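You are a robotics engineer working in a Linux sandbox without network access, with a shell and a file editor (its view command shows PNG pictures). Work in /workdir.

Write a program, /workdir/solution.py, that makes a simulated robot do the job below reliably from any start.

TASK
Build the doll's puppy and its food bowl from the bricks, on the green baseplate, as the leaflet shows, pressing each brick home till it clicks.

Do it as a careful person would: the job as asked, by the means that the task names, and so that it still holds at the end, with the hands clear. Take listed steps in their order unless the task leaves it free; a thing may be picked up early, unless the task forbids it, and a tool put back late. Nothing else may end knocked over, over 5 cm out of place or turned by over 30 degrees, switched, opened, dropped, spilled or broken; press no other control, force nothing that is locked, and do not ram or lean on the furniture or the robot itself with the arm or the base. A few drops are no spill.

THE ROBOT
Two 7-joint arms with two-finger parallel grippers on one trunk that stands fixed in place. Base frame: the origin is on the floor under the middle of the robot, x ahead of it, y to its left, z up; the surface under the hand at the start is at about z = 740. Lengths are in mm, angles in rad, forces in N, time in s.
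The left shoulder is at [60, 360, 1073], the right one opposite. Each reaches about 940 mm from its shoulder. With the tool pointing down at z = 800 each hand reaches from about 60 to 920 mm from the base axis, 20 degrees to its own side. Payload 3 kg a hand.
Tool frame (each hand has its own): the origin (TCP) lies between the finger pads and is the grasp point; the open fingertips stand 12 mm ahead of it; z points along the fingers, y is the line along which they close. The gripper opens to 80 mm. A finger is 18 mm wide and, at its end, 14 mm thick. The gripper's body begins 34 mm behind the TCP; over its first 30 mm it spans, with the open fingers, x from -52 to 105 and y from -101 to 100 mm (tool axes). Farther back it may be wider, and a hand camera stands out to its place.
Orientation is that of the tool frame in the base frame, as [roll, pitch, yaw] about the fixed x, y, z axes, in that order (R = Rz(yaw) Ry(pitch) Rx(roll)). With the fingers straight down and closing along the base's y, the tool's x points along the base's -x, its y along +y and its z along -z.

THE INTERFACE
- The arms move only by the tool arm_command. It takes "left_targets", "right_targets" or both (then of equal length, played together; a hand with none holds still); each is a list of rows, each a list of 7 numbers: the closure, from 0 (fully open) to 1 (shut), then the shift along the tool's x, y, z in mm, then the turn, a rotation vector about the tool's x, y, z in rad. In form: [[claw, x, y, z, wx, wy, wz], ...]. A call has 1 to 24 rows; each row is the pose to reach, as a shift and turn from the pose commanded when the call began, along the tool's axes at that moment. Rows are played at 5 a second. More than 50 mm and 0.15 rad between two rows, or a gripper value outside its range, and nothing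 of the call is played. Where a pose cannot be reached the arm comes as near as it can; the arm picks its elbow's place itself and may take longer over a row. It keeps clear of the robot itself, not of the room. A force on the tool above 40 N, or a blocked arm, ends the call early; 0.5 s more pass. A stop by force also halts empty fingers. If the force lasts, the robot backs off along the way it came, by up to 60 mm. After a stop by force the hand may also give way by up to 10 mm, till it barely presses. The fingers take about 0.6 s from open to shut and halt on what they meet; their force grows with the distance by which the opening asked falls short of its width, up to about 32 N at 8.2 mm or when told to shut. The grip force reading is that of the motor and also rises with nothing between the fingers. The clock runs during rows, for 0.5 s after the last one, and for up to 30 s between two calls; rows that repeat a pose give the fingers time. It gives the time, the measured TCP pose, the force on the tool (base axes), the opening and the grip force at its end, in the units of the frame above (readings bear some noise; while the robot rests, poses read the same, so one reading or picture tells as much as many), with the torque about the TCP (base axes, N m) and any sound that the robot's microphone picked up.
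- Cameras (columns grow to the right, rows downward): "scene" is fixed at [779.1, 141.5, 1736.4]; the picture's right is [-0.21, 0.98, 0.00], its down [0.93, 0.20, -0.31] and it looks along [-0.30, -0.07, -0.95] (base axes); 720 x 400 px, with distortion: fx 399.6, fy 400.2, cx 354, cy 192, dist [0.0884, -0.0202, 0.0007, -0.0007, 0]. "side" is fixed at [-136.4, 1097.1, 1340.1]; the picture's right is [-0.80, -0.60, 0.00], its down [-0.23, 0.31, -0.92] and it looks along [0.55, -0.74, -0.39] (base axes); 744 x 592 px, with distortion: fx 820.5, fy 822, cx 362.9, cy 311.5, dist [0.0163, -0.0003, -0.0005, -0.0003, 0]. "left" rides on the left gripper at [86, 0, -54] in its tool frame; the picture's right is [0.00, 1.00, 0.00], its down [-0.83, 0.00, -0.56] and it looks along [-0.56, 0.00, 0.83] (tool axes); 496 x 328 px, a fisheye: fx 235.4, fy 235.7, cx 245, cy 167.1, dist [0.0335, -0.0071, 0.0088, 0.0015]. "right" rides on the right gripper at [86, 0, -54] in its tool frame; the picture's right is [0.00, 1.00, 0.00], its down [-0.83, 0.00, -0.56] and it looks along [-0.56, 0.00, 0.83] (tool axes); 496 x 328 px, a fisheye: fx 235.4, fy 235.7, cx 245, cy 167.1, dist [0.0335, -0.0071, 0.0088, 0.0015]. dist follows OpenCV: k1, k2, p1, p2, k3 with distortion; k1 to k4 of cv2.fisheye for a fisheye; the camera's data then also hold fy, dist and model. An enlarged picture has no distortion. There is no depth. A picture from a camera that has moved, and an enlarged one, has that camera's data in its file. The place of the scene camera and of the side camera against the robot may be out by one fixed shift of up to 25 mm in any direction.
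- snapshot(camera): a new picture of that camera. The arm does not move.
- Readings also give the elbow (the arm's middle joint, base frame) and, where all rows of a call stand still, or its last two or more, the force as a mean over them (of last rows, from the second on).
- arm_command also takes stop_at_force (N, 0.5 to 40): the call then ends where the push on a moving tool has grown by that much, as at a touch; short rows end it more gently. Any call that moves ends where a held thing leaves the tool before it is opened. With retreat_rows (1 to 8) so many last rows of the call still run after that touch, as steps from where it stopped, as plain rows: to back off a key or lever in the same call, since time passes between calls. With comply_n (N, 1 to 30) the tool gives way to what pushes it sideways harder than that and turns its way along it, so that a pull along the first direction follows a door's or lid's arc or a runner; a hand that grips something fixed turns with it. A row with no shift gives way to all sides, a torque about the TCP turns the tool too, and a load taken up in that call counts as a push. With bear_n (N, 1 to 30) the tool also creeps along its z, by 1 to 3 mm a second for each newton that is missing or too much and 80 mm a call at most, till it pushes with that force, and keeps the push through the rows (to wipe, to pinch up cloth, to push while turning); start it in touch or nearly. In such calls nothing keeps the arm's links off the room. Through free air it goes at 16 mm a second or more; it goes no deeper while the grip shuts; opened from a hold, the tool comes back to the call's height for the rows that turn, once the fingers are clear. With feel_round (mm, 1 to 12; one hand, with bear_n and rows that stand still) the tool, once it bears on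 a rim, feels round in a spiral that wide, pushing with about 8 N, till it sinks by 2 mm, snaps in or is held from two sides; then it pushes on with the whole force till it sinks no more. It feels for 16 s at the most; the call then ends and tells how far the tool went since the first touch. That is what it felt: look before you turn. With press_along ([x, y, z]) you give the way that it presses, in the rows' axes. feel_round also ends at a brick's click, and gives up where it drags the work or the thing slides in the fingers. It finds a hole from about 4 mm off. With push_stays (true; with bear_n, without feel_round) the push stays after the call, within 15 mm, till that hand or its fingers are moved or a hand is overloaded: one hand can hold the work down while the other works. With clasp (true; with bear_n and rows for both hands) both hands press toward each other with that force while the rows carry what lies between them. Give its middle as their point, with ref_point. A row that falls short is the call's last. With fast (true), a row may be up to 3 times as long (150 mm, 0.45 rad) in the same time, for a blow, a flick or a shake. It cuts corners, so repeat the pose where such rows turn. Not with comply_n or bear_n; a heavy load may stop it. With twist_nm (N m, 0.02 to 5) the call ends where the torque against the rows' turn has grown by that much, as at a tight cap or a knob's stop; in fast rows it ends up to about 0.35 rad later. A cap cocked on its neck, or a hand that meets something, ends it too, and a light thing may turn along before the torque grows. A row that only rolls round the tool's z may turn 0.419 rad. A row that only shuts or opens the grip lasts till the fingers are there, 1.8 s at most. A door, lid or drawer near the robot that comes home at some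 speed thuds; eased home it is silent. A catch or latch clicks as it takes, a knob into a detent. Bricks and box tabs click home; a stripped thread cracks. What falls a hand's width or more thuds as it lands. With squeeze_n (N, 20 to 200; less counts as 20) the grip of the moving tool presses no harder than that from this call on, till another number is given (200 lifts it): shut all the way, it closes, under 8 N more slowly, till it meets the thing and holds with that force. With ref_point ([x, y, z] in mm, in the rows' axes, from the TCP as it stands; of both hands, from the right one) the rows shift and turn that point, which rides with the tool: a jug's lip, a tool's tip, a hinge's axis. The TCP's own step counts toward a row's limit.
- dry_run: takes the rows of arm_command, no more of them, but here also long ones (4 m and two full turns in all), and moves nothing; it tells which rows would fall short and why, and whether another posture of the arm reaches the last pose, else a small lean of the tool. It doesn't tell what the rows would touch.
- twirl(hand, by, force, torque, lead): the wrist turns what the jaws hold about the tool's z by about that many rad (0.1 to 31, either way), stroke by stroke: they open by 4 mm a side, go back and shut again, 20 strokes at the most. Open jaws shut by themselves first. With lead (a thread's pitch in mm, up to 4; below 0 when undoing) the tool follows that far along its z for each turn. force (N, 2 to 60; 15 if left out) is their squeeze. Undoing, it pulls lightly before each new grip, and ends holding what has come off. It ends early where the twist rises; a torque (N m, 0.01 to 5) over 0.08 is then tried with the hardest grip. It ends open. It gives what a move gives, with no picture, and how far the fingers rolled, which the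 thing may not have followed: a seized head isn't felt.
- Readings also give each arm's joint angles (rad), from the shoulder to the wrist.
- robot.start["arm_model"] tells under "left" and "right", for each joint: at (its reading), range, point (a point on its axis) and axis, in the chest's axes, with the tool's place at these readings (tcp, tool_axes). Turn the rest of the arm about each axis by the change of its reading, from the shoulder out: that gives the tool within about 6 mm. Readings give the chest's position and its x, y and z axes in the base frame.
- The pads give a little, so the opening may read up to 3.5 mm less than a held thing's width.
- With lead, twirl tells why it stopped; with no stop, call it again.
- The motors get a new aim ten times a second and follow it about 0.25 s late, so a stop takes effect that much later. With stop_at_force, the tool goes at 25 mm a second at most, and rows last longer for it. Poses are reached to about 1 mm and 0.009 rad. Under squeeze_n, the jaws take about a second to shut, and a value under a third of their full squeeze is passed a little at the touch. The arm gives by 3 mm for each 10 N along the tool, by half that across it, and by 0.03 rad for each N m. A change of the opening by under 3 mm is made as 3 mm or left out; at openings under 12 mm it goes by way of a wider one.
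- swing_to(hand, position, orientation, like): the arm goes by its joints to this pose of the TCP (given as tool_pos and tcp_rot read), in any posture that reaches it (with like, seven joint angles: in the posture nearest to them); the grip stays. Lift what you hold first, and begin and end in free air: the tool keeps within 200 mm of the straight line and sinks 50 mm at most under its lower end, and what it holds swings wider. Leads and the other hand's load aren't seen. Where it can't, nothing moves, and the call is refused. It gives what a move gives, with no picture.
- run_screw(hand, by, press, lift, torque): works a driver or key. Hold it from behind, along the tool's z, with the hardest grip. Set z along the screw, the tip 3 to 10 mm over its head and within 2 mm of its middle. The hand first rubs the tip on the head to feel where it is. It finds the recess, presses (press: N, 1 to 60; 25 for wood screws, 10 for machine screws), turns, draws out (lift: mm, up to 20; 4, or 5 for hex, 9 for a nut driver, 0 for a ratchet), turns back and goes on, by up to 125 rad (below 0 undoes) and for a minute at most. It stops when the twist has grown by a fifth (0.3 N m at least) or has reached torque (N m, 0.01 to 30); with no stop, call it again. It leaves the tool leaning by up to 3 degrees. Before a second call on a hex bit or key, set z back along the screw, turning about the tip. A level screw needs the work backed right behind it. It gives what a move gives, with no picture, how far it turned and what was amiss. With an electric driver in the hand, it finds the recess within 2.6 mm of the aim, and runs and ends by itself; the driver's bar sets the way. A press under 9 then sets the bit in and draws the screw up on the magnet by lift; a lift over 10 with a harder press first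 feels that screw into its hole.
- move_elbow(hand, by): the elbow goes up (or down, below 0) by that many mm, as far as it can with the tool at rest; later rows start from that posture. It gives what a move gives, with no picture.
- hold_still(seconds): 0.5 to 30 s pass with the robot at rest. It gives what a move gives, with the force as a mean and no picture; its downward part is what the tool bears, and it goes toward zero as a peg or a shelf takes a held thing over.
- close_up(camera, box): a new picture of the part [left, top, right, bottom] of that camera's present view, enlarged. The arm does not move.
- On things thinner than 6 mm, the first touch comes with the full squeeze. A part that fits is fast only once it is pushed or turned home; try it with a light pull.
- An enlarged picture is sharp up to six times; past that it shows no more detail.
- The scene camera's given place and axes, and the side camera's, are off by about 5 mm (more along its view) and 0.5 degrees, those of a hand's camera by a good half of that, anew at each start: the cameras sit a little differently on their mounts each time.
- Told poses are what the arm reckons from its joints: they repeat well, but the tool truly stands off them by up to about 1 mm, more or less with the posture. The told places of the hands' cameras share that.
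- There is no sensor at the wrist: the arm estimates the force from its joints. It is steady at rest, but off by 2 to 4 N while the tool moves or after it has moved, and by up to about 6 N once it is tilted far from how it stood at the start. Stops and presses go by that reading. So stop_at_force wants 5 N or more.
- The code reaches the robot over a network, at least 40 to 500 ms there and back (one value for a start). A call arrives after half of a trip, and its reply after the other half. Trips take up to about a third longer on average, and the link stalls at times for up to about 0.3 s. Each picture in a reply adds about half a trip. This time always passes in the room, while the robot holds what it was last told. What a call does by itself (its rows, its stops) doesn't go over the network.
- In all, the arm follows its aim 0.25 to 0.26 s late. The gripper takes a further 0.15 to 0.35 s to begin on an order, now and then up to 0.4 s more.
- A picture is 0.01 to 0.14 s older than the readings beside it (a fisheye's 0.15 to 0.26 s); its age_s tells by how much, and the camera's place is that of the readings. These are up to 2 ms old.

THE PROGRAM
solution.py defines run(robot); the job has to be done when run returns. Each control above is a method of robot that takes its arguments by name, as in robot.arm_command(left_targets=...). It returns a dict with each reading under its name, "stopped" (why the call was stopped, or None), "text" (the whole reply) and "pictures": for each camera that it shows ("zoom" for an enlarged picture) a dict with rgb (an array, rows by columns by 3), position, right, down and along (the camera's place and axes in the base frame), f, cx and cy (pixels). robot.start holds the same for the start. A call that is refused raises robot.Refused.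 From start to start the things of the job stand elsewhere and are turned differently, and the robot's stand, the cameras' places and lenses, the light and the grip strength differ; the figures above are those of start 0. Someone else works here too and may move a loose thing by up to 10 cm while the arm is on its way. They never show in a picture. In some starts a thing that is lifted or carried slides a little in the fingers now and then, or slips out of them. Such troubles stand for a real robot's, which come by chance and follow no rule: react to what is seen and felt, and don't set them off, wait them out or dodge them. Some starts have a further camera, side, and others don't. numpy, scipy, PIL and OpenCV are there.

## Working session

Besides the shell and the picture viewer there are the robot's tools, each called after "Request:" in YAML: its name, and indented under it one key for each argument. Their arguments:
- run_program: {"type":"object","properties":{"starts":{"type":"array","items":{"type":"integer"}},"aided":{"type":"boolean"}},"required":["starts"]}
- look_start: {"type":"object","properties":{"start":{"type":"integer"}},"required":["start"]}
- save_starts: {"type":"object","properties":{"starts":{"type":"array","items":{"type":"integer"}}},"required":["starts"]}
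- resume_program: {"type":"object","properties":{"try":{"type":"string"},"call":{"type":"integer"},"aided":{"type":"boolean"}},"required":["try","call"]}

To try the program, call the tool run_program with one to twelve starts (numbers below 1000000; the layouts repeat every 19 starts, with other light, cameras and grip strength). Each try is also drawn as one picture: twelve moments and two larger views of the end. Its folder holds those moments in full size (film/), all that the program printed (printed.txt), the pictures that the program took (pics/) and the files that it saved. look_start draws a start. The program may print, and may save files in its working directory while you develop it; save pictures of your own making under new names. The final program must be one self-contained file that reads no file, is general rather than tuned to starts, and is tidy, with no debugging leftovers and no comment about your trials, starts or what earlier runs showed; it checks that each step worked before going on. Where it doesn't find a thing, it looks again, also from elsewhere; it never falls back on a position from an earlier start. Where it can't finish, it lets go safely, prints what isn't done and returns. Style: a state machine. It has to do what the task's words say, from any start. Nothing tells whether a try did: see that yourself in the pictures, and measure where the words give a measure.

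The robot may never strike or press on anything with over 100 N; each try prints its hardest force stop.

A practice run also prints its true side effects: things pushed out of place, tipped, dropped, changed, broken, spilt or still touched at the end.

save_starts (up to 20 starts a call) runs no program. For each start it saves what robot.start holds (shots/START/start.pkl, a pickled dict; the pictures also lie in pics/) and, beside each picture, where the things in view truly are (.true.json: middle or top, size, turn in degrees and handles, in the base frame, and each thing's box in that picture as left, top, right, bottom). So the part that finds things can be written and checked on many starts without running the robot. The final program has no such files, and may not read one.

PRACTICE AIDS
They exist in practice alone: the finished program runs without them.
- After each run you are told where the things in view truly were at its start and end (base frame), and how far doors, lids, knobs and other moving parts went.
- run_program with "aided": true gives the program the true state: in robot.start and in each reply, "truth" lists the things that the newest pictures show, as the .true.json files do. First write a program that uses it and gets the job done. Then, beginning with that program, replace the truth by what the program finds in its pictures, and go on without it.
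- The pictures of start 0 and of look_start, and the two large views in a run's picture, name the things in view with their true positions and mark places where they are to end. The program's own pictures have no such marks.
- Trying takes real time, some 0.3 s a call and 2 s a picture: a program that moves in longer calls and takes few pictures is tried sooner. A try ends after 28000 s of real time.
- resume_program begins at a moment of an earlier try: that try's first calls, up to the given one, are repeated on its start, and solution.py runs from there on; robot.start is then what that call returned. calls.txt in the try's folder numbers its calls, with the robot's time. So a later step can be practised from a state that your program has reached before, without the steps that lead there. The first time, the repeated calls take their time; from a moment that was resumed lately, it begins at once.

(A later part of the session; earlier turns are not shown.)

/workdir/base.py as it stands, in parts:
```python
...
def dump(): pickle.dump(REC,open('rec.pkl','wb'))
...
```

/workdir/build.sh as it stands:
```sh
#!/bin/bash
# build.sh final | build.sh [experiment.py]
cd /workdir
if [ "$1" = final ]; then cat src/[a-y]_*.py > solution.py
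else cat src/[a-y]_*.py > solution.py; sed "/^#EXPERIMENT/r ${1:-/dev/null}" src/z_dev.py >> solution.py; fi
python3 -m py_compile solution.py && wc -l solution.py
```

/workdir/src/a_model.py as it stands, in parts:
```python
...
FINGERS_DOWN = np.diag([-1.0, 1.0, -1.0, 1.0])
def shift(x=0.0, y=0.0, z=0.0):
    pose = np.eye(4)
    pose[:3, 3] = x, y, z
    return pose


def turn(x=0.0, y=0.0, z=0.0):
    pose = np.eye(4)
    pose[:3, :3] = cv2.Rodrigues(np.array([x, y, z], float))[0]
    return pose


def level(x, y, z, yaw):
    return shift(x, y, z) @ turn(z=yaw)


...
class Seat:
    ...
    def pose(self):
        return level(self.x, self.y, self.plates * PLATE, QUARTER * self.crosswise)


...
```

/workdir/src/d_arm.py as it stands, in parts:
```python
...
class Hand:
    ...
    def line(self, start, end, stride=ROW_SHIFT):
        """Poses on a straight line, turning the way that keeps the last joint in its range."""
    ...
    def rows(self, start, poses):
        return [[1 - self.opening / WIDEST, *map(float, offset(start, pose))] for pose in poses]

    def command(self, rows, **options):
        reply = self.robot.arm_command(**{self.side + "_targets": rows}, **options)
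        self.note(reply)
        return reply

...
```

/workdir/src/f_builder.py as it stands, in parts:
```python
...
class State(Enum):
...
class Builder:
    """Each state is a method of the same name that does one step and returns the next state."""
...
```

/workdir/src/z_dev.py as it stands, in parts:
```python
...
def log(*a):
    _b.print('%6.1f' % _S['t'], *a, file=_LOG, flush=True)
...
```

```bash
cd /workdir && cat src/f_builder.py src/z_dev.py x1.py
```

```text
# ---------------------------------------------------------------- the state machine

SURVEY_HEIGHT = TABLE + 320
SURVEY_SHIFTS = [(0, 0), (50, -110), (-30, 110)]
CLEARLY = 0.42
HOVER = 8.5
PRESS_FORCES = (16, 23, 30)
MOST_TROUBLES = 40


class State(Enum):
    CALIBRATE = auto()
    SURVEY = auto()
    CHOOSE = auto()
    FETCH = auto()
    SET_DOWN = auto()
    APPROACH = auto()
    ALIGN = auto()
    PRESS = auto()
    VERIFY = auto()
    RECOVER = auto()
    FINISH = auto()
    DONE = auto()


class Builder:
    """Each state is a method of the same name that does one step and returns the next state."""

    def __init__(self, robot):
        self.robot = robot
        self.hands = [Hand(robot, "left"), Hand(robot, "right")]
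        self.table = Table(self.hands)
        self.job = None
        self.held = None
        self.target = None
        self.surveys = self.troubles = self.attempts = 0

    def run(self):
        state = State.CALIBRATE
        while state is not State.DONE:
            try:
                state = getattr(self, state.name.lower())()
            except (Trouble, self.robot.Refused) as trouble:
                print(f"{state.name.lower()}: {trouble}")
                self.troubles += 1
                state = State.DONE if state is State.FINISH else (
                    State.FINISH if self.troubles > MOST_TROUBLES else State.RECOVER)

    # ------------------------------------------------------------ moving and looking

    @property
    def load(self):
        return None if self.held is None else (self.job.piece.kind.shape, self.held)

    def park(self, hand):
        if np.linalg.norm(offset(hand.pose, hand.rest)[:3]) > 20:
            hand.move(*self.table.way(hand, hand.rest))

    def travel(self, hand, target):
        for other in self.hands:
            if other is not hand:
                self.park(other)
        hand.move(*self.table.way(hand, target, self.load))

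    def scan(self, hand, station, low, high):
        """Looks down on a rectangle of the table from above a station (x, y)."""
        self.travel(hand, shift(*station, SURVEY_HEIGHT) @ FINGERS_DOWN)
        plan = hand.photograph_table(np.array(low, float), np.array(high, float))
        return plan, colour_labels(plan.rgb)

    def rescan(self, hand, pose):
        """Looks afresh at everything round a place."""
        centre = pose[:2, 3]
        station = centre + [-90, 0] + SURVEY_SHIFTS[self.troubles % len(SURVEY_SHIFTS)]
        while hand.slack(shift(*station, SURVEY_HEIGHT) @ FINGERS_DOWN) < 25:
            station += 0.15 * ([480, 200 * hand.sign] - station)
        self.table.take_stock([self.scan(hand, station, centre - 210, centre + 210)])

    def look_at_piece(self, hand, piece):
        """What stands where a piece is expected, if anything does."""
        view = hand.photograph(apply(piece.pose, piece.kind.shape.hull), 14.0)
        others = [other.body for other in self.table.loose
                  if other is not piece and apart(other.pose, piece.pose) < 110]
        fits = []
        for kind in (kind for kind in KINDS if kind.colour == piece.kind.colour):
            for angle in np.arange(0, kind.shape.period - 0.1, QUARTER):
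                fit = fit_piece(view, kind, piece.pose @ turn(z=angle), 7.0, others, hand.gripper)
                fits.append(fit)
        return max(fits, key=lambda fit: fit.score + 0.05 * (fit.kind is piece.kind))

    def look_at_baseplate(self, hand):
        """Corrects the baseplate's pose; tells whether it is still about where it was."""
        table = self.table
        view = hand.photograph(np.vstack([apply(at, shape.hull) for shape, at in table.bodies()]), 10.0)
        others = [(self.load[0], hand.pose @ self.held)] if self.load else []
        pose, score = fit_standing(view, table.parts(), table.base, 7.0, others, hand.gripper)
        if score > 0.33:
            table.base = levelled(pose, TABLE)
        return score > 0.33

    def see_load(self, hand, view, thoroughly):
        """Corrects the pose of the held piece in the tool frame; tells whether it is in the fingers."""
        pose = hand.pose
        edges = visible_edges(view, [self.load], pose, gripper=hand.gripper)
        if thoroughly:
            pose = search_pose(view, edges, pose, [6, 0.5, 4, 0, 0.25, 0])
            edges = visible_edges(view, [self.load], pose, gripper=hand.gripper)
        pose = refine_pose([(view, edges)], pose, pose, [2, 0.5, 0.6, 0.008, 0.03, 0.008])
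        if balanced_support(view, edges, pose) < 0.3:
            return False
        self.held = inverse(hand.pose) @ pose @ self.held
        return True

    def see_seat(self, hand, view, seat, pose, others):
        """The pose of a seat, from the edges of the pieces round it."""
        parts = [(shape, inverse(seat.pose) @ at) for shape, at in self.table.parts()]
        edges = visible_edges(view, parts, pose, others, hand.gripper)
        start = search_pose(view, edges, pose, [2.0, 2.0, 0, 0, 0, 0], 0.5)
        pose = refine_pose([(view, edges)], start, pose, [2, 2, 0.6, 0.004, 0.004, 0.02])
        if balanced_support(view, edges, pose) < 0.25:
            raise Trouble("the puppy is not where it was")
        return pose

    def sight(self, thoroughly=False):
        """Measures the held piece and its seat in one picture."""
        hand, seat = self.job.hand, self.job.seat
        hull = seat.kind.shape.hull
        view = hand.photograph(np.vstack([apply(hand.pose @ self.held, hull), apply(self.target, hull),
                                          apply(raised(self.target, -BRICK), hull)]), 12.0)
        if not self.see_load(hand, view, thoroughly):
            raise Trouble(f"the {seat.kind.name} is not in the fingers as it should be")
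        self.target = self.see_seat(hand, view, seat, self.target, [(seat.kind.shape, hand.pose @ self.held)])

    def over_seat(self, gap, stand_off=0.0):
        """The tool pose that holds the piece over its seat, standing off from pieces beside it."""
        aside = stand_off * self.table.open_side(self.job.seat)
        return self.target @ shift(*aside, gap) @ inverse(self.held)

    # ------------------------------------------------------------ the states

    def calibrate(self):
        for hand in self.hands:
            for x in (None, 520, 400):
                if x is not None:
                    hand.move(shift(x, hand.pose[1, 3], SURVEY_HEIGHT) @ FINGERS_DOWN)
                if hand.calibrate():
                    break
            else:
                print(f"the {hand.side} camera could not be checked against its fingers")
        return State.SURVEY

    def survey(self):
        dx, dy = SURVEY_SHIFTS[self.surveys % len(SURVEY_SHIFTS)]
        self.surveys += 1
        scans = []
        for hand in self.hands:
            ys = sorted([-130 * hand.sign, 660 * hand.sign])
            for x, xs in ((440, (290, 760)), (690, (560, 1050))):
                station = x + dx, (260 + dy) * hand.sign
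                scans.append(self.scan(hand, station, *zip(xs, ys)))
        self.table.take_stock(scans)
        if self.table.missing() and self.surveys < len(SURVEY_SHIFTS):
            return State.SURVEY
        if self.table.base is None:
            print("the green baseplate was not found")
            return State.FINISH
        self.table.take_surroundings(scans)
        return State.CHOOSE

    def choose(self):
        if not self.table.open_seats:
            return State.FINISH
        self.job = self.table.next_job()
        if self.job is not None:
            return State.FETCH
        if self.surveys < 2 * len(SURVEY_SHIFTS):
            return State.SURVEY
        print(f"no {self.table.open_seats[0].kind.name} can be found and taken")
        return State.FINISH

    def fetch(self):
        job, hand, table = self.job, self.job.hand, self.table
        hand.opening = job.opening
        table.tried.append(job.source @ job.grip.hold)
        self.travel(hand, drawn_back(table.tried[-1]))
        seen = self.look_at_piece(hand, job.piece)
        if seen.score < CLEARLY:
            raise Trouble(f"the {job.piece.kind.name} is not where it was")
        expected = job.piece.kind
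        job.piece.kind, job.piece.pose, job.piece.score = seen.kind, seen.pose, seen.score
        source = seen.pose_like(job.source)
        tool = source @ job.grip.hold
        if seen.kind is not expected or abs(wrap(heading(source) - heading(job.source))) > 0.2:
            return State.CHOOSE
        if clearance(tool, job.opening, table.obstacles(job.piece)) < 0:
            return State.CHOOSE
        hand.move(drawn_back(tool, 24))
        hand.move(tool, stop_at_force=10)
        hand.set_opening(0)
        if not -3.6 < hand.width - job.grip.width < 1.5:
            raise Trouble(f"the fingers did not close on the {seen.kind.name}")
        table.loose.remove(job.piece)
        table.tried.pop()
        self.held = inverse(hand.pose) @ source
        self.attempts = 0
        return State.APPROACH if job.seat else State.SET_DOWN

    def set_down(self):
        job, hand, shape = self.job, self.job.hand, self.job.piece.kind.shape
        if job.spot is None:
            job.spot = next(self.table.set_downs(job), job.source)
        self.travel(hand, raised(job.spot, 32) @ job.grip.hold)
        self.see_load(hand, hand.photograph(apply(hand.pose @ self.held, shape.hull), 14.0), True)
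        tool = job.spot @ job.grip.hold
        lowest = apply(tool @ self.held, shape.hull)[:, 2].min()
        hand.move(raised(tool, max(0.0, TABLE + 0.4 - lowest)), stop_at_force=10)
        hand.set_opening(job.opening)
        job.piece.pose = levelled(hand.pose @ self.held, TABLE)
        self.held = None
        self.table.loose.append(job.piece)
        hand.move(drawn_back(hand.pose))
        return State.CHOOSE

    def approach(self):
        job, hand, table = self.job, self.job.hand, self.table
        top = max(at[2, 3] + shape.top for shape, at in table.parts())
        gap = max(30.0, top + 14 - job.seat.pose[2, 3])
        self.target = table.base @ job.seat.pose
        if hand.slack(self.over_seat(0)) < 2:
            return State.SET_DOWN
        self.travel(hand, self.over_seat(gap))
        if not self.look_at_baseplate(hand):
            raise Trouble("the baseplate is not where it was")
        self.target = table.base @ job.seat.pose
        self.sight(thoroughly=True)
        if clearance(self.over_seat(0), job.grip.width + RELEASE, table.obstacles()) < -0.5:
            return State.SET_DOWN
        return State.ALIGN

    def align(self):
        hand = self.job.hand
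        for stand_off in (1.5, 1.0, 1.0):
            hand.move(self.over_seat(HOVER + 14, stand_off), self.over_seat(HOVER, stand_off), stride=8)
            self.sight()
            error = offset(hand.pose, self.over_seat(HOVER, stand_off))
            if np.hypot(*error[:2]) < 0.7 and np.linalg.norm(error[3:]) < 0.025:
                break
        return State.PRESS

    def press(self):
        hand = self.job.hand
        self.attempts += 1
        hand.move(self.over_seat(STUD_HEIGHT + 1, 0.2), self.over_seat(STUD_HEIGHT - 1, 0.1), stride=2)
        for force in PRESS_FORCES:
            if hand.press(force, 1.2):
                return State.VERIFY
            if offset(self.target, hand.pose @ self.held)[2] > STUD_HEIGHT - 0.7:
                break
        raise Trouble(f"the {self.job.seat.kind.name} did not click")

    def verify(self):
        job, hand, table = self.job, self.job.hand, self.table
        shape = job.seat.kind.shape
        hand.set_opening(job.grip.width + RELEASE)
        self.held = None
        hand.move(raised(hand.pose, 34))
        view = hand.photograph(np.vstack([apply(raised(self.target, up), shape.hull) for up in (0, -BRICK)]), 14.0)
        seat = self.see_seat(hand, view, job.seat, self.target, [(shape, self.target)])
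        edges = visible_edges(view, [(shape, np.eye(4))], seat, table.bodies(), hand.gripper)
        pose = refine_pose([(view, edges)], seat, seat, [1, 1, 1, 0.01, 0.01, 0.02], 1.5)
        if balanced_support(view, edges, pose) < 0.3 or np.linalg.norm(offset(seat, pose)[:3]) > 1.5:
            raise Trouble(f"the {job.seat.kind.name} does not sit on its seat")
        table.built.append(job.seat)
        table.base = levelled(seat @ inverse(job.seat.pose), TABLE)
        return State.CHOOSE

    def recover(self):
        if self.job is None:
            return State.SURVEY
        job, hand = self.job, self.job.hand
        hand.note(self.robot.hold_still(seconds=0.5))
        holding = self.held is not None and abs(hand.width - job.grip.width) < 4
        if not holding:
            self.held = None
            hand.set_opening(max(job.opening, hand.width + RELEASE))
        hand.move(raised(hand.pose, 35))
        self.rescan(hand, hand.pose)
        if not holding:
            return State.CHOOSE
        return State.APPROACH if job.seat and self.attempts < 3 else State.SET_DOWN

    def finish(self):
        for hand in self.hands:
            self.park(hand)
        for seat in self.table.open_seats:
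            print(f"not done: step {seat.step}, {seat.kind.name}")
        return State.DONE


def run(robot):
    Builder(robot).run()


# ================================================================ DEV HOOKS
import time as _t, pickle as _pk, builtins as _b, traceback as _tb
np.set_printoptions(precision=2, suppress=True, linewidth=220)
_LOG = open('log.txt', 'w'); _REC = []; _S = {'t': 0, 'truth': None, 'state': '', 'b': None, 'T0': _t.time()}
def log(*a):
    _b.print('%6.1f' % _S['t'], *a, file=_LOG, flush=True)
def print(*a):
    log('PRINT', *a)
    if 'not done' not in str(a[0]): _b.print('%.0f' % _S['t'], *[str(x)[:150] for x in a])
def _ps(p): return '[%.1f %.1f %.1f | %.1f]' % (*p[:3, 3], np.degrees(heading(p)))
def _wrap(cls, name, after):
    f = getattr(cls, name) if cls else globals()[name]
    def g(*a, **k):
        r = f(*a, **k); after(r, *a, **k); return r
    setattr(cls, name, g) if cls else globals().__setitem__(name, g)
def _cmd(r, h, rows, **k):
    _S['t'] = r['t']
    if r.get('truth'): _S['truth'] = r['truth']
    ex = [l for l in r['text'].split('\n') if 'heard' in l or 'stopped' in l or 'short' in l or 'bear' in l]
    log('   cmd', h.side[0], len(rows), {a: b for a, b in k.items() if a != 'press_along'}, _ps(h.pose), 'F', r[h.side + '_wrist_force'], 'w', h.width, *ex)
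    if k.get('bear_n') and _S['b'].held is not None: log('      seat err', _err())
def _err():
    b = _S['b']; return offset(b.target, b.job.hand.pose @ b.held) * [1, 1, 1, 1e3, 1e3, 1e3]
_wrap(Hand, 'command', _cmd)
def _photo(v, h, *a):
    b = _S['b']; n = len(_REC); v.n = n
    _REC.append(dict(n=n, state=_S['state'], jpg=cv2.imencode('.jpg', v.rgb, [1, 93])[1], pose=v.pose, f=v.focal, c=v.centre, tool=h.pose, w=h.width, side=h.side,
                     held=b.held, target=b.target, base=b.table.base, built=[PLAN.index(s) for s in b.table.built], fits=[]))
_wrap(Hand, 'photograph', _photo)
def _sup(r, v, e, p):
    if hasattr(v, 'n'): _REC[v.n]['fits'].append((r, v.project(apply(p, e.points)).astype(np.float16), p))
    if hasattr(v, 'n') and _S['state'] != 'fetch': log('      pic', v.n, 'support %.2f' % r, len(e))
_wrap(None, 'balanced_support', _sup)
_wrap(Builder, 'look_at_piece', lambda r, b, h, p: log('   seen pic', len(_REC) - 1, r.kind.name, '%.2f' % r.score, _ps(r.pose), 'expected', _ps(p.pose)))
_wrap(Builder, 'sight', lambda r, b, **k: log('   sight err', _err(), 'held', offset(inverse(b.job.grip.hold), b.held) * [1, 1, 1, 1e3, 1e3, 1e3], 'seat', offset(b.table.base @ b.job.seat.pose, b.target) * [1, 1, 1, 1e3, 1e3, 1e3]))
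_wrap(Hand, 'calibrate', lambda r, h: log('   calibrated', r, h.mount[:3, 3]))
def _stock(r, t, scans):
    log('   stock', None if t.base is None else _ps(t.base), 'missing', [k.name for k in t.missing()], len(t.loose))
    for p in t.loose: log('        ', p.kind.name, _ps(p.pose), '%.2f' % p.score)
    _S.setdefault('scans', []).append([(cv2.imencode('.jpg', p.rgb, [1, 95])[1], p.pose, p.focal, p.centre) for p, l in scans])
_wrap(Table, 'take_stock', _stock)
def _job(j, t):
    if j: log('   JOB', j.hand.side, j.piece.kind.name, _ps(j.source @ j.grip.hold), 'seat', j.seat and PLAN.index(j.seat), 'spot', j.spot is not None and _ps(j.spot), 'cost %.0f grip %.0f w %.0f open %.0f slack %.0f' % (j.cost, j.grip.cost, j.grip.width, j.opening, j.hand.slack(j.source @ j.grip.hold)))
_wrap(Table, 'next_job', _job)
def _state(name):
    f = getattr(Builder, name)
    def g(b):
        _S['state'] = name; _S['b'] = b; log(name.upper(), '(real %.0f)' % (_t.time() - _S['T0']))
        if name == 'choose' and len(b.table.built) >= DEV.get('stop', 99) or b.troubles > DEV.get('troubles', 99) and name != 'finish': return State.FINISH
        return f(b)
    setattr(Builder, name, g)
DEV = {}
#EXPERIMENT
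for _s in State:
    if _s is not State.DONE: _state(_s.name.lower())
def run(robot):
    try:
        Builder(robot).run()
    except Exception:
        log(_tb.format_exc()); _b.print(_tb.format_exc()[-900:])
    finally:
        _pk.dump(dict(rec=_REC, scans=_S.get('scans')), open('rec.pkl', 'wb'))
        _b.print('built', len(_S['b'].table.built), 'troubles', _S['b'].troubles, 'real %.0f' % (_t.time() - _S['T0']))
DEV.update(troubles=1)
def _press(b):
    h=b.job.hand;rng=np.random.default_rng(len(b.table.built))
    def at(dx,dy,g): return b.target@shift(dx,dy,g)@inverse(b.held)
    R=[]
    for k in range(36):
        d=rng.normal(size=2);d*=rng.uniform(0,1)**.7/np.linalg.norm(d)
        h.follow(h.route(at(*d,14),at(*d,7.5),stride=4));
        if k%3==0: b.sight()
        e0=_err()
        h.follow(h.route(at(*d,2.6),stride=2));e=_err()
        log('TOUCH',d,e0,e,'IN' if e[2]<3.7 else 'out')
    for k in range(12):
        d=rng.normal(size=2);d*=(.7,1.0,1.4)[k%3]/np.linalg.norm(d)
        h.follow(h.route(at(*d,14),at(*d,7.5),stride=4));t0=b.target;b.sight();log('   DRAG',offset(t0,b.target)*[1,1,1,1e3,1e3,1e3])
        h.follow(h.route(at(*d,2.6),stride=2));e0=_err()
        if k<9:
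            n=22;P=[at(*(d+r*np.array([np.cos(i*1.05),np.sin(i*1.05)])),2.6) for i,r in enumerate(np.r_[np.linspace(.6,2.,15),np.linspace(1.7,0,7)])]
            h.follow(P)
        else:
            r=h.command(h.rows(h.pose,[h.pose]*5),bear_n=8,feel_round=2);log(r['text'][-400:].replace('\n',' | '))
            h.move(raised(h.pose,1))
        e=_err();log('SPIRAL',k,d,e0,e,'IN' if e[2]<3.7 else 'out')
    h.follow(h.route(at(0,0,14),at(0,0,7.5),stride=4));t0=b.target;b.sight();log('   DRAG',offset(t0,b.target)*[1,1,1,1e3,1e3,1e3])
    h.set_opening(45);b.held=None;h.move(raised(h.pose,40))
    return State.FINISH
Builder.press=_press
_b_print=print
def print(*a):
    if 'not done' not in a[0]: _b_print(*a)
```

```bash
cd /workdir && ls runs && grep -E "TOUCH|SPIRAL|DRAG" runs/010_start2/log.txt | cut -c1-170; grep -A14 -m1 "ALIGN" runs/010_start2/log.txt | cut -c1-200
```

```text
002_start0
003_start0
004_start0
005_start0
006_start0
006_start18
006_start2
006_start8
007_start0
008_start0
009_start0
010_start2
  55.2 TOUCH [ 0.07 -0.08] [-0.32  0.31  8.09 -2.85  4.17  1.04] [-0.77  0.31  3.29 -2.84  6.17  1.02] IN
  58.4 TOUCH [ 0.18 -0.92] [ 0.62 -1.35  6.39 -0.87 -2.84  1.08] [ 0.41 -0.75  4.29 -0.87 -2.84  1.08] out
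  61.6 TOUCH [0.53 0.38] [ 0.57 -0.12  5.99  6.14 -0.87  2.04] [ 0.05  1.45  4.09 -0.87 -0.84 -0.93] out
  65.0 TOUCH [-0.01 -0.01] [ 1.06  0.07  5.37 -5.65 -2.93  0.23] [-0.44  0.26  3.27 -0.6   7.24  1.19] IN
  68.5 TOUCH [-0.8  -0.08] [-0.96 -0.87  7.87  3.36 -0.97  0.19] [-0.68  0.23  3.37  3.36 -0.97  0.19] IN
  71.9 TOUCH [-0.52 -0.39] [-0.64  0.06  6.77 -5.68 -2.9  -7.77] [-0.28 -0.77  3.27  3.37 -0.96  1.19] IN
  75.4 TOUCH [0.03 0.08] [ 0.63 -0.92  6.14  2.37 -0.83  1.22] [-0.21 -0.19  3.45 -6.6   6.2   0.21] IN
  78.8 TOUCH [ 0.66 -0.32] [ 0.74 -0.61  7.04  2.37 -0.83  1.22] [ 0.62  0.09  3.14  2.37 -0.83  1.22] IN
  82.3 TOUCH [0.99 0.1 ] [ 0.77  0.35  7.24 -4.64 -2.81  1.25] [ 1.32  0.33  3.34  4.37 -0.84  0.21] IN
  86.0 TOUCH [-0.66 -0.33] [ 0.15 -0.65  6.87 -0.63  3.98 -3.79] [ 0.04 -0.05  3.37 -0.63  3.98 -3.79] IN
  89.3 TOUCH [-0.24 -0.05] [-0.18 -0.12  6.17  1.36 -5.02  4.24] [-0.53  0.38  4.07  1.36 -3.02  4.23] out
  92.5 TOUCH [0.41 0.16] [ 0.31 -0.13  5.77  0.38  5.98 -4.8 ] [ 0.13  0.1   3.87  2.37 -1.02  4.22] out
  96.2 TOUCH [-0.94 -0.19] [ 1.04 -0.74  6.49 -8.89 -4.04 -6.52] [-1.04  0.74  4.09  1.16 -0.11  0.42] out
  99.4 TOUCH [ 0.35 -0.29] [ 0.52 -1.55  6.29  1.17 -2.11  2.42] [-0.17  0.41  3.39 -0.81  6.9   2.4 ] IN
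 102.6 TOUCH [0.45 0.26] [ 0.5  -0.05  5.99  1.13 -2.11 -6.58] [ 0.5  -0.05  3.49  1.16 -2.11  0.42] IN
 106.1 TOUCH [-0.15  0.7 ] [-0.82 -0.16  5.82 -1.98 -4.82  2.03] [-0.89  1.02  3.02 -2.95  4.18  2.01] IN
 109.5 TOUCH [0.68 0.5 ] [ 1.21  0.94  7.22 -2.95  4.18  2.01] [ 0.2   0.29  3.02  6.03 -0.89 -7.99] IN
 112.9 TOUCH [-0.14 -0.  ] [ 0.28 -0.37  7.42 -2.98 -4.82  2.03] [-0.12 -0.36  2.22  3.06  6.16  0.02] IN
 116.9 TOUCH [-0.55  0.17] [-0.31 -0.23  8.61 -1.88 -3.74  1.61] [-0.52 -0.03  2.91 -1.88 -3.74  1.61] IN
 120.4 TOUCH [ 0.06 -0.11] [-0.12 -0.68  6.71  6.15  7.24  1.59] [-0.26  0.29  3.81 -0.87 -1.74  1.6 ] out
 123.6 TOUCH [-0.07 -0.17] [ 0.39 -0.74  5.91 -2.88 -3.74  1.62] [-0.39  0.54  3.81  2.15  5.24 -6.41] out
 127.3 TOUCH [-0.63  0.42] [ 1.55 -0.55  7.08 -5.07  2.5   3.13] [-0.81  0.13  3.28  5.91 -5.53  2.12] IN
 130.7 TOUCH [0.38 0.32] [ 0.07  0.54  6.58 -5.08  0.51 -4.86] [-0.09  0.8   4.08  3.93  3.48  3.12] out
 133.9 TOUCH [-0.95  0.02] [-0.6  -0.47  5.98 -5.09 -0.49 -5.86] [-0.75  0.3   3.48  3.93  1.48  3.13] IN
 137.4 TOUCH [ 0.52 -0.32] [ 0.59 -1.35  6.36  2.09 -3.66  1.14] [ 0.03  0.65  3.36  2.09 -1.66 -0.87] IN
 140.8 TOUCH [0.3  0.95] [0.91 0.33 7.16 1.12 5.35 1.11] [ 0.43  1.05  4.06  2.1  -1.66  1.13] out
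 144.1 TOUCH [-0.48  0.67] [-0.71  0.47  5.87 -6.95 -4.6  -7.81] [-0.7   0.66  3.96  3.12  5.34  1.11] out
 147.5 TOUCH [0.84 0.08] [ 0.91  0.26  6.14  1.55 -3.24  2.65] [ 0.76  0.36  4.04  1.56 -1.24  2.64] out
 150.7 TOUCH [-0.26 -0.74] [-0.45 -0.99  5.95 -0.43  5.76  2.63] [-0.2  -0.7   3.05 -6.49 -3.19 -6.31] IN
 154.2 TOUCH [0.59 0.54] [ 0.71  0.44  6.94  0.55 -3.24  2.65] [ 0.29  0.92  3.84 -0.42  7.76  2.62] out
 157.8 TOUCH [-0.02  0.05] [ 1.08 -1.53  6.14 -1.41 -2.32 -5.31] [-1.08  0.58  3.04 -0.37 -0.34  3.68] IN
 161.2 TOUCH [ 0.94 -0.26] [ 1.25 -1.11  7.94 -0.37 -0.34  3.68] [ 0.99  0.25  3.84  2.61  1.65 -5.33] out
 164.5 TOUCH [0.22 0.9 ] [ 0.73  1.01  6.34  0.63 -0.34  3.67] [-0.12  1.3   3.74  0.61  1.66 -5.33] out
 168.0 TOUCH [-0.14 -0.33] [-0.23 -1.25  5.65 -2.3  -0.18  3.56] [-0.38  0.29  3.85 -0.3   1.82  3.55] out
 171.2 TOUCH [0.18 0.35] [ 0.37 -0.64  6.45 -2.33 -0.16 -5.44] [-0.11  0.89  4.15 -0.31 -7.18  3.56] out
 174.4 TOUCH [-0.74  0.6 ] [-0.57  0.28  6.35  4.68  1.79 -5.46] [-0.68  0.93  3.95 -3.29  1.82  5.56] out
 176.5    DRAG [-0.19 -0.77  0.18  0.25  0.03  2.48]
 183.0 SPIRAL 0 [-0.53  0.46] [-1.12  0.67  3.76  6.9   3.7   2.67] [-0.12  0.96  3.76  0.9   3.71  2.68] out
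 185.1    DRAG [ 0.03 -0.04 -0.17 -0.16 -0.09  2.58]
 191.5 SPIRAL 1 [-0.99  0.17] [ 0.02  0.31  2.93 -4.88 -0.15 -1.96] [-1.01 -0.06  2.83  2.15  1.83  7.01] IN
 193.5    DRAG [-2.18  1.03  0.07  0.12  0.11 -2.94]
 200.2 SPIRAL 2 [-1.38  0.26] [-1.56  0.44  3.85 -0.12 -2.97  1.03] [-1.76  0.54  3.85 -0.12 -2.97  1.03] out
 202.2    DRAG [-0.33  0.61 -0.08  0.4   0.39 -1.54]
 208.6 SPIRAL 3 [-0.25  0.66] [-0.13  0.58  3.97 -4.58  2.92 -6.62] [-0.86  0.11  4.07  2.44  4.88  2.36] out
 210.6    DRAG [-0.33 -0.32  0.05  0.05  0.15  0.25]
 217.1 SPIRAL 4 [ 0.68 -0.74] [ 0.43 -0.93  3.12 -2.77  1.1  -2.76] [ 1.03 -0.52  3.12 -2.77  1.1  -2.76] IN
 219.1    DRAG [ 1.12  0.35 -0.02  0.06 -0.11  7.81]
 225.5 SPIRAL 5 [1.25 0.64] [ 0.68  0.47  3.23  5.65 -2.51 -1.72] [ 2.06  0.91  3.03 -2.35 -1.48 -4.68] IN
 227.6    DRAG [-0.84  1.09 -0.04 -0.37 -0.57  4.77]
 234.2 SPIRAL 6 [0.41 0.57] [ 0.96  1.26  3.92  7.92  7.29 -0.52] [-0.07  0.68  3.83 -2.11 -1.68 -0.47] out
 236.2    DRAG [ 1.66 -1.54  0.33  0.4   0.82  8.81]
 242.7 SPIRAL 7 [0.68 0.73] [ 0.18  0.85  3.71 -0.33  1.74 -2.22] [ 1.18  0.59  3.6  -2.33  1.75 -2.22] IN
 244.7    DRAG [ 0.57 -0.86 -0.11  0.23 -0.17 -0.38]
 251.1 SPIRAL 8 [ 0.07 -1.4 ] [ 0.09 -0.85  3.2  -0.27 -4.81  6.95] [ 0.3  -2.    2.8  -2.28  4.2  -2.07] IN
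 253.2    DRAG [-1.09 -0.11 -0.21 -0.11 -0.12 -0.01]
 266.3 SPIRAL 9 [-0.12 -0.69] [-0.79  0.04  3.9  -2.41  5.06 -1.93] [-0.9  -0.36  0.8  -2.39  5.03 26.07] IN
  49.3 ALIGN (real 53)
  51.5    cmd r 5 {} [711.4 55.7 773.2 | 178.9] F [-1.4, -2.0, 1.4] w 30.7
  51.5       pic 31 support 0.79 178
  51.5       pic 31 support 0.89 334
  51.5    sight err [ 0.32  0.    8.11  5.97 -2.54 -7.78] held [ 0.03 -0.22 -0.24  5.47  4.55  4.83] seat [ 0.01 -0.05 -0.05 -0.55 -1.53 -7.54]
  51.5 PRESS (real 56)
  53.5    cmd r 6 {} [711.9 56.0 773.0 | 179.4] F [-1.4, -1.1, -0.2] w 31.0
  53.5       pic 32 support 0.78 179
  53.5       pic 32 support 0.88 325
  53.5    sight err [-0.32  0.31  8.09 -2.85  4.17  1.04] held [ 0.02 -0.22 -0.21  5.61  5.06  4.57] seat [ 0.25 -0.02 -0.2  -0.56 -2.68 -8.63]
  55.2    cmd r 4 {} [711.9 56.4 768.2 | 179.4] F [0.9, -1.5, 2.8] w 31.0
  55.2 TOUCH [ 0.07 -0.08] [-0.32  0.31  8.09 -2.85  4.17  1.04] [-0.77  0.31  3.29 -2.84  6.17  1.02] IN
  57.2    cmd r 7 {} [710.2 55.2 771.3 | 179.4] F [-0.8, -0.2, -0.7] w 31.0
  58.4    cmd r 3 {} [710.8 55.4 769.2 | 179.4] F [1.0, -0.6, 3.8] w 31.0
  58.4 TOUCH [ 0.18 -0.92] [ 0.62 -1.35  6.39 -0.87 -2.84  1.08] [ 0.41 -0.75  4.29 -0.87 -2.84  1.08] out
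```

View /workdir/start0/pics/000_side.png

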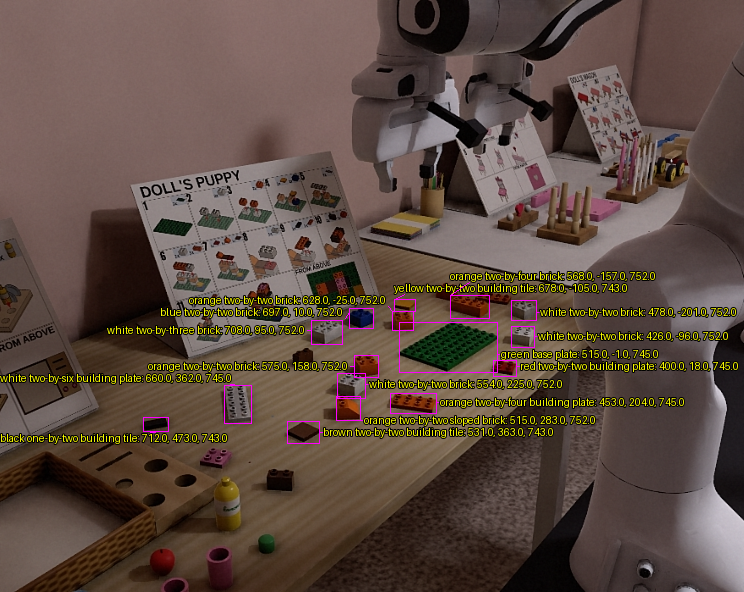

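```bash
cd /workdir && cat e4.py | head -50; head -c 6000 runs/005_start0/printed.txt; cat base.py | head -60
```

```text
def rec(a,box,tag):
    r=a.robot.close_up(camera=a.hand,box=[float(b) for b in box]);p=r['pictures']['zoom']
    REC.append(dict(tag=tag,pic=p,p=a.p.copy(),R=a.R.copy(),w=a.w,hand=a.hand,truth=r.get('truth')))
def run(robot):
    import builtins
    pr=builtins.print;builtins.print=lambda *a,**k:None
    arms={h:Arm(robot,h) for h in('left','right')}
    REC.append(dict(tag='start',start=robot.start))
    for h,s,y0 in(('left',1,270),('right',-1,-250)):
        a=arms[h]
        for k,(x,xs) in enumerate(((440,(310,520,730)),(690,(590,800,1030)))):
            a.go([x,y0,1060],down(0))
            c=camnow(a)
            ys=y0+np.array([-345,-115,115,345])
            for i in range(2):
                for j in range(3):
                    X,Y=np.meshgrid(np.linspace(xs[i],xs[i+1],5),np.linspace(ys[j],ys[j+1],5))
                    u=fish(c,np.stack([X.ravel(),Y.ravel(),0*X.ravel()+745],1))
                    rec(a,[max(0,u[:,0].min()),max(0,u[:,1].min()),min(496,u[:,0].max()),min(328,u[:,1].max())],f'survey_{h}{k}')
        a.go([420,s*380,1060],down(0))
    b=[t for t in robot.start['truth'] if 'green' in t['name']][0];bc=np.array(b['centre'])
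    for h,s in(('left',1),('right',-1)):
        a=arms[h]
        if np.hypot(bc[0]-60,bc[1]-360*s)>760: continue
        a.go([bc[0]-40,bc[1],950],down(0))
        for yaw in (0,1.2,0,-1.2):
            R=down(yaw);p=bc+[0,0,110]+R@[25,0,0]
            a.go(p,R)
            u=fish(camnow(a),bc)[0]
            rec(a,[u[0]-90,max(0,u[1]-90),u[0]+90,u[1]+90],'calib')
        a.go([bc[0]-40,bc[1],950],down(0))
        for cl in(0,.5,1):
            a.claw=cl;a.cmd([[cl,0,0,0,0,0,0]])
            rec(a,[125,200,365,300],'fingers')
        a.claw=0
        if robot.start['left_tool_pos'][0]==469.7 and h=='left':
            a.go(bc+[0,0,60],down(0))
            u=fish(camnow(a),bc)[0]
            for k in range(10):
                a.cmd([[0,0,.25,0,0,0,0]] if k<6 else [[0,0,0,0,0,0,.002]])
                rec(a,[u[0]-40,u[1]-40,u[0]+40,u[1]+40],'step')
            a.go([bc[0]-40,bc[1],950],down(0))
        a.go([420,s*380,1060],down(0))
    dump();builtins.print=pr
 step [ 130.3 -106.7 -184.5] n 11 hold 0 err [ 0.2 -0.7  0. ] rot [ 3.74  3.86 -2.59] F [-0.3  1.5  1.8]
 step [0. 0. 0.] n 1 hold 0 err [ 0.  -0.4 -0.1] rot [1.74 3.73 2.41] F [-0.5  1.3  1.4]
 step [0. 0. 0.] n 1 hold 5 err [ 0.  -0.4 -0.1] rot [1.74 3.73 2.41] F [-0.4  1.3  1.4]
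 step [0. 0. 0.] n 1 hold 0 err [ 0.  -0.4 -0.1] rot [1.74 3.73 2.41] F [-0.5  1.3  1.4]
 step [  0.   0. -50.] n 2 hold 0 err [ 0.2 -0.5  0.5] rot [1.74 3.73 2.41] F [-1.2  1.   1.1]
 step [0. 0. 0.] n 1 hold 0 err [ 0.1 -0.4  0.1] rot [1.74 3.73 2.41] F [-0.8  1.5  0.9]
 step [0. 0. 0.] n 1 hold 10 err [ 0.2 -0.4  0.1] rot [1.74 3.73 2.41] F [-0.7  1.6  0.9]
 step [0.3 0.  0. ] n 1 hold 0 err [-0.2 -0.4  0.1] rot [1.74 3.73 2.41] F [-0.7  1.5  0.9]
 step [0.3 0.  0. ] n 1 hold 0 err [-0.4 -0.4  0.1] rot [1.74 3.73 2.41] F [-0.7  1.7  0.9]
 step [0.3 0.  0. ] n 1 hold 0 err [ 0.2 -0.2  0.3] rot [1.74 3.73 2.41] F [-0.8  1.5  0.7]
 step [0.3 0.  0. ] n 1 hold 0 err [-0.2 -0.1  0.1] rot [1.74 3.73 2.41] F [-0.7  1.5  0.7]
 step [-0.3  0.   0. ] n 1 hold 0 err [ 0.1 -0.1  0.1] rot [1.74 3.73 2.41] F [-0.7  1.5  0.7]
 step [-0.3  0.   0. ] n 1 hold 0 err [ 0.4 -0.2  0.1] rot [1.74 3.73 2.41] F [-0.8  1.4  0.8]
 step [-0.3  0.   0. ] n 1 hold 0 err [-0.4 -0.3  0.2] rot [1.74 3.73 2.41] F [0.5 1.6 0.6]
 step [-0.3  0.   0. ] n 1 hold 0 err [ 0.1 -0.3  0.3] rot [1.74 3.73 2.41] F [0.4 1.7 0.6]
 step [1. 0. 0.] n 1 hold 0 err [ 0.3 -0.1  0.5] rot [1.74 3.73 2.41] F [0.1 1.7 0.2]
 step [1. 0. 0.] n 1 hold 0 err [ 0.5 -0.8  0.3] rot [1.74 3.73 2.41] F [ 0.3  2.1 -0.3]
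 step [-1.  0.  0.] n 1 hold 0 err [-0.1  0.  -0.1] rot [1.74 3.73 2.41] F [1.7 1.4 0.1]
 step [-1.  0.  0.] n 1 hold 0 err [ 0.1 -0.2  0.2] rot [1.74 3.73 2.41] F [2.  1.8 0.1]
 step [3. 0. 0.] n 1 hold 0 err [ 0.5 -0.5  0.4] rot [1.74 3.73 2.41] F [-0.2  2.5  0.5]
 step [-3.  0.  0.] n 1 hold 0 err [ 0.3 -0.4  0.1] rot [1.74 3.73 2.41] F [0.8 2.6 0. ]
 step [0.  0.3 0. ] n 1 hold 0 err [ 0.4 -0.7  0. ] rot [1.74 3.73 2.41] F [0.7 2.6 0.1]
 step [0.  0.3 0. ] n 1 hold 0 err [0.1 0.  0.1] rot [1.74 3.73 2.41] F [0.7 2.  0.1]
 step [0.  0.3 0. ] n 1 hold 0 err [ 0.2 -0.4  0.3] rot [1.74 3.73 2.41] F [0.6 2.  0.1]
 step [0.  0.3 0. ] n 1 hold 0 err [ 0.2 -0.6  0.2] rot [1.74 3.73 2.41] F [0.6 2.1 0.2]
 step [ 0.  -0.3  0. ] n 1 hold 0 err [ 0.2 -0.4  0.2] rot [1.74 3.73 2.41] F [0.6 2.1 0.2]
 step [ 0.  -0.3  0. ] n 1 hold 0 err [ 0.2 -0.1  0.2] rot [1.74 3.73 2.41] F [0.7 2.  0.1]
 step [ 0.  -0.3  0. ] n 1 hold 0 err [0.2 0.2 0.2] rot [1.74 3.73 2.41] F [0.6 2.  0.1]
 step [ 0.  -0.3  0. ] n 1 hold 0 err [ 0.4 -0.6  0.2] rot [1.74 3.73 2.41] F [0.7 2.4 0.2]
 step [0. 1. 0.] n 1 hold 0 err [ 0.1 -0.5 -0.2] rot [1.74 3.73 2.41] F [0.8 1.9 0.1]
 step [0. 1. 0.] n 1 hold 0 err [ 0.1 -0.5  0. ] rot [1.74 3.73 2.41] F [ 0.7  1.5 -0.1]
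 step [ 0. -1.  0.] n 1 hold 0 err [ 0.3 -0.5  0.2] rot [1.74 3.73 2.41] F [ 0.8  2.3 -0.2]
 step [ 0. -1.  0.] n 1 hold 0 err [ 0.3 -0.6  0.2] rot [1.74 3.73 2.41] F [ 0.5  3.1 -0.2]
 step [0. 3. 0.] n 1 hold 0 err [-0.3 -1.1 -0.4] rot [1.74 3.73 2.41] F [ 0.6  2.7 -0.5]
 step [ 0. -3.  0.] n 1 hold 0 err [ 0.2 -0.3 -0.2] rot [1.74 3.73 2.41] F [ 0.4  3.5 -0.8]
 step [0.  0.  0.3] n 1 hold 0 err [ 0.1 -0.2 -0.6] rot [1.74 3.73 2.41] F [ 0.4  3.5 -0.7]
 step [0.  0.  0.3] n 1 hold 0 err [ 0.1 -0.1  0. ] rot [1.74 3.73 2.41] F [ 0.3  4.  -1.2]
 step [0.  0.  0.3] n 1 hold 0 err [ 0.1 -0.1 -0.3] rot [1.74 3.73 2.41] F [ 0.3  4.  -1.3]
 step [0.  0.  0.3] n 1 hold 0 err [ 0.1 -0.1 -0.6] rot [1.74 3.73 2.41] F [ 0.3  4.  -1.3]
 step [ 0.   0.  -0.3] n 1 hold 0 err [ 0.1 -0.1 -0.3] rot [1.74 3.73 2.41] F [ 0.3  3.9 -1.2]
 step [ 0.   0.  -0.3] n 1 hold 0 err [ 0.1 -0.1  0. ] rot [1.74 3.73 2.41] F [ 0.3  4.  -1.3]
 step [ 0.   0.  -0.3] n 1 hold 0 err [ 0.1 -0.1  0.3] rot [1.74 3.73 2.41] F [ 0.3  4.  -1.3]
 step [ 0.   0.  -0.3] n 1 hold 0 err [ 0.  -0.1 -0.3] rot [1.74 3.73 2.41] F [ 0.6  3.6 -0.6]
 step [0. 0. 1.] n 1 hold 0 err [ 0.  -0.1 -0.2] rot [1.74 3.73 2.41] F [-0.1  3.5 -1.1]
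 step [0. 0. 1.] n 1 hold 0 err [ 0.   0.  -0.2] rot [1.74 3.73 2.41] F [-0.2  3.6 -1.1]
 step [ 0.  0. -1.] n 1 hold 0 err [ 0.1  0.  -0.3] rot [1.74 3.73 2.41] F [-0.1  3.9 -0.1]
 step [ 0.  0. -1.] n 1 hold 0 err [ 0.  -0.1 -0.3] rot [1.74 3.73 2.41] F [ 0.1  3.5 -0.1]
 step [0. 0. 3.] n 1 hold 0 err [-0.1 -0.2  0.1] rot [1.74 3.73 2.41] F [ 0.3  3.2 -0.9]
 step [ 0.  0. -3.] n 1 hold 0 err [ 0.1 -0.2  0.6] rot [1.74 3.73 2.41] F [-0.2  2.6  0.4]
 step [ 0.  0. 20.] n 1 hold 0 err [ 0.  -0.2 -0.8] rot [1.74 3.73 2.41] F [-0.8  2.5 -0.2]
 step [  0.   0. -10.] n 1 hold 0 err [ 0.2 -0.4  0.5] rot [1.88 1.73 2.41] F [-0.4  1.1  0.8]
 step [ 0.  0. -5.] n 1 hold 0 err [ 0.1 -0.6 -0.1] rot [1.74 3.73 2.41] F [-0.7  1.3  2.2]
 step [ 0.  0. -5.] n 1 hold 0 err [ 0.1 -0.4  0. ] rot [1.74 3.73 2.41] F [-0.5  0.9  2.5]
 step [ 0.  0. 20.] n 1 hold 0 err [ 0.1 -0.6 -0.1] rot [1.74 3.73 2.41] F [-0.1  1.9  0.2]
 step [  0.   0. -10.] n 1 hold 0 err [ 0.3 -0.8  0.2] rot [1.74 3.73 2.41] F [-0.5  1.7  2.5]
 step [ 0.  0. -5.] n 1 hold 0 err [ 0.1 -0.6 -0.2] rot [1.74 3.73 2.41] F [0.4 1.8 2. ]
 step [ 0.  0. -5.] n 1 hold 0 err [ 0.2 -0.8  0.1] rot [1.74 3.73 2.41] F [0.  2.4 1. ]
 step [ 0.  0. 20.] n 1 hold 0 err [-0.2 -0.5  0.1] rot [1.74 3.73 2.41] F [-0.3  0.6 -1.2]
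 step [  0.   0. -10.] n 1 hold 0 err [ 0.  -0.5  0. ] rot [1.74 3.73 2.41] F [-1.5  0.9  2. ]
 step [ 0.  0. -5.] n 1 hold 0 err [ 0.1 -0.7  0. ] rot [1.74 3.73 2.41] F [-1.1  1.8  2.1]
 step [ 0.  0. -5.] n 1 hold 0 err [ 0.2 -0.7  0.4] rot [1.74 3.73 2.41] F [-0.9  1.7  1.6]
 step [ 0.  0. 20.] n 1 hold 3 err [-0.2 -0.7 -0.5] rot [1.74 3.73 2.41] F [ 0.1  2.2 -0.3]
 step [  0.   0. -10.] n 5 hold 3 err [-0.3 -0.7  0.2] rot [1.74 3.73 2.41] F [-0.3  0.2  1.6]
 step [ 0.  0. -5.] n 5 hold 3 err [-0.1 -0.9  0.4] rot [1.74 3.73 2.41] F [0.1 0.6 1.5]
 step [ 0.  0. -5.] n 5 hold 3 err [ 0.1 -0.8  0.6] rot [1.74 3.73 2.41] F [-0.8  1.5  0.9]
 step [ 0.  0. 20.] n 1 hold 3 err [ 0.  -1.   0.2] rot [import time, pickle
import numpy as np, cv2
from scipy.spatial.transform import Rotation as Rot
from PIL import Image
np.set_printoptions(precision=2,suppress=True,linewidth=200)
def down(yaw):
    return Rot.from_euler('z',yaw).as_matrix()@np.diag([-1.,1,-1])
class Arm:
    def __init__(s,robot,hand,r=None):
        s.robot=robot;s.hand=hand;s.claw=0;s.read(r or robot.start)
    def read(s,r):
        s.r=r
        s.p=np.array(r[s.hand+'_tool_pos']);s.R=Rot.from_euler('xyz',r[s.hand+'_tcp_rot']).as_matrix()
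        s.w=r[s.hand+'_width'];s.F=np.array(r[s.hand+'_wrist_force']);s.q=np.array(r[s.hand+'_joint angles'])
    def cmd(s,rows,**k):
        t=time.time()
        r=s.robot.arm_command(**{s.hand+'_targets':[[float(x) for x in q] for q in rows]},**k);s.read(r)
        print('cmd',len(rows),k,'t',r['t'],'p',s.p,'rpy',r[s.hand+'_tcp_rot'],'F',s.F,'w',s.w,r['stopped'],list(r['pictures']),'real %.1f'%(time.time()-t))
        return r
    def go(s,p,R=None,step=40,**k):
        R=s.R if R is None else R
        while True:
            d=s.R.T@(np.array(p)-s.p);w=Rot.from_matrix(s.R.T@R).as_rotvec()
            n=int(max(1,np.ceil(np.linalg.norm(d)/step),np.ceil(np.linalg.norm(w)/.14)))
            r=s.cmd([[s.claw,*(d*i/n),*(w*i/n)] for i in range(1,min(n,24)+1)],**k)
            if n<=24: return r
    def zoom(s,box,name=None):
        t=time.time()
        r=s.robot.close_up(camera=s.hand,box=[float(b) for b in box]);p=r['pictures']['zoom']
        print('zoom',box,p['f'],p['cx'],p['cy'],p['rgb'].shape,'real %.1f'%(time.time()-t),list(r.keys()))
        if name: Image.fromarray(p['rgb']).save(name+'.png')
        return p
REC=[]
def fish(cam,P):
    P=np.atleast_2d(P)-cam['position']
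    x,y,z=P@cam['right'],P@cam['down'],P@cam['along']
    r=np.hypot(x,y)+1e-9;t=np.arctan2(r,z);k=cam['dist']
    td=t*(1+k[0]*t**2+k[1]*t**4+k[2]*t**6+k[3]*t**8)
    return np.stack([cam['cx']+cam['f']*td*x/r,cam['cy']+cam['fy']*td*y/r],1)
def camnow(a):
    st=a.robot.start;c=dict(st['pictures'][a.hand])
    p0=np.array(st[a.hand+'_tool_pos']);R0=Rot.from_euler('xyz',st[a.hand+'_tcp_rot']).as_matrix()
    M=a.R@R0.T
    c['position']=a.p+M@(c['position']-p0)
    for k in('right','down','along'):c[k]=M@c[k]
    return c
def shot(a,P,rad,tag):
    c=camnow(a);u=fish(c,P)[0];h=rad*c['f']/np.linalg.norm(np.array(P)-c['position'])
    box=[max(0,u[0]-h),max(0,u[1]-h),min(496,u[0]+h),min(328,u[1]+h)]
    r=a.robot.close_up(camera=a.hand,box=[float(b) for b in box]);p=r['pictures']['zoom']
    REC.append(dict(tag=tag,pic=p,p=a.p.copy(),R=a.R.copy(),w=a.w,hand=a.hand,truth=r.get('truth')))
    Image.fromarray(p['rgb']).save('%03d_%s.png'%(len(REC)-1,tag))
    return r
def dump(): pickle.dump(REC,open('rec.pkl','wb'))
def extra(r): 
    print('     |',' | '.join(l for l in r['text'].split('\n') if not l.startswith(('left_','right_','chest','t:')) and 'joints allow' not in l))
```

```bash
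cd /workdir && cat > x2.py <<'EOF'
def _cal(b):
    import pickle
    rng=np.random.default_rng(0);R=[]
    for h,P in ((b.hands[0],[(600,100,880,0.5),(450,200,880,-0.8)]),(b.hands[1],[(711,-100,880,-0.3)])):
        C=h.pose.copy()
        def go(poses,**k):
            nonlocal C
            for i in range(0,len(poses),22):
                r=h.command(h.rows(C,poses[i:i+22]),**k);C=poses[i:i+22][-1]
            return r
        for x,y,z,yaw in P:
            T=level(x,y,z,yaw)@FINGERS_DOWN
            go(h.line(C,T)+[T])
            for k in range(90):
                Q=shift(*rng.uniform(-2,2,3))@T
                if 30<=k<60: Q=Q@turn(*rng.uniform(-.015,.015,3))
                if k>=60 and k%2: Q=shift(z=-4)@C
                if k>=60 and not k%2: Q=shift(z=4)@Q
                r=go([Q]*(1+k%3))
                R.append(dict(side=h.side,C=C,M=h.pose,k=k,q=r[h.side+'_joint angles'],F=r[h.side+'_wrist_force']))
        go(h.line(C,h.rest))
    log(r['text'])
    pickle.dump(R,open('lat.pkl','wb'))
    return State.DONE
Builder.calibrate=_cal
EOF
./build.sh x2.py
```

```text
1533 solution.py
```

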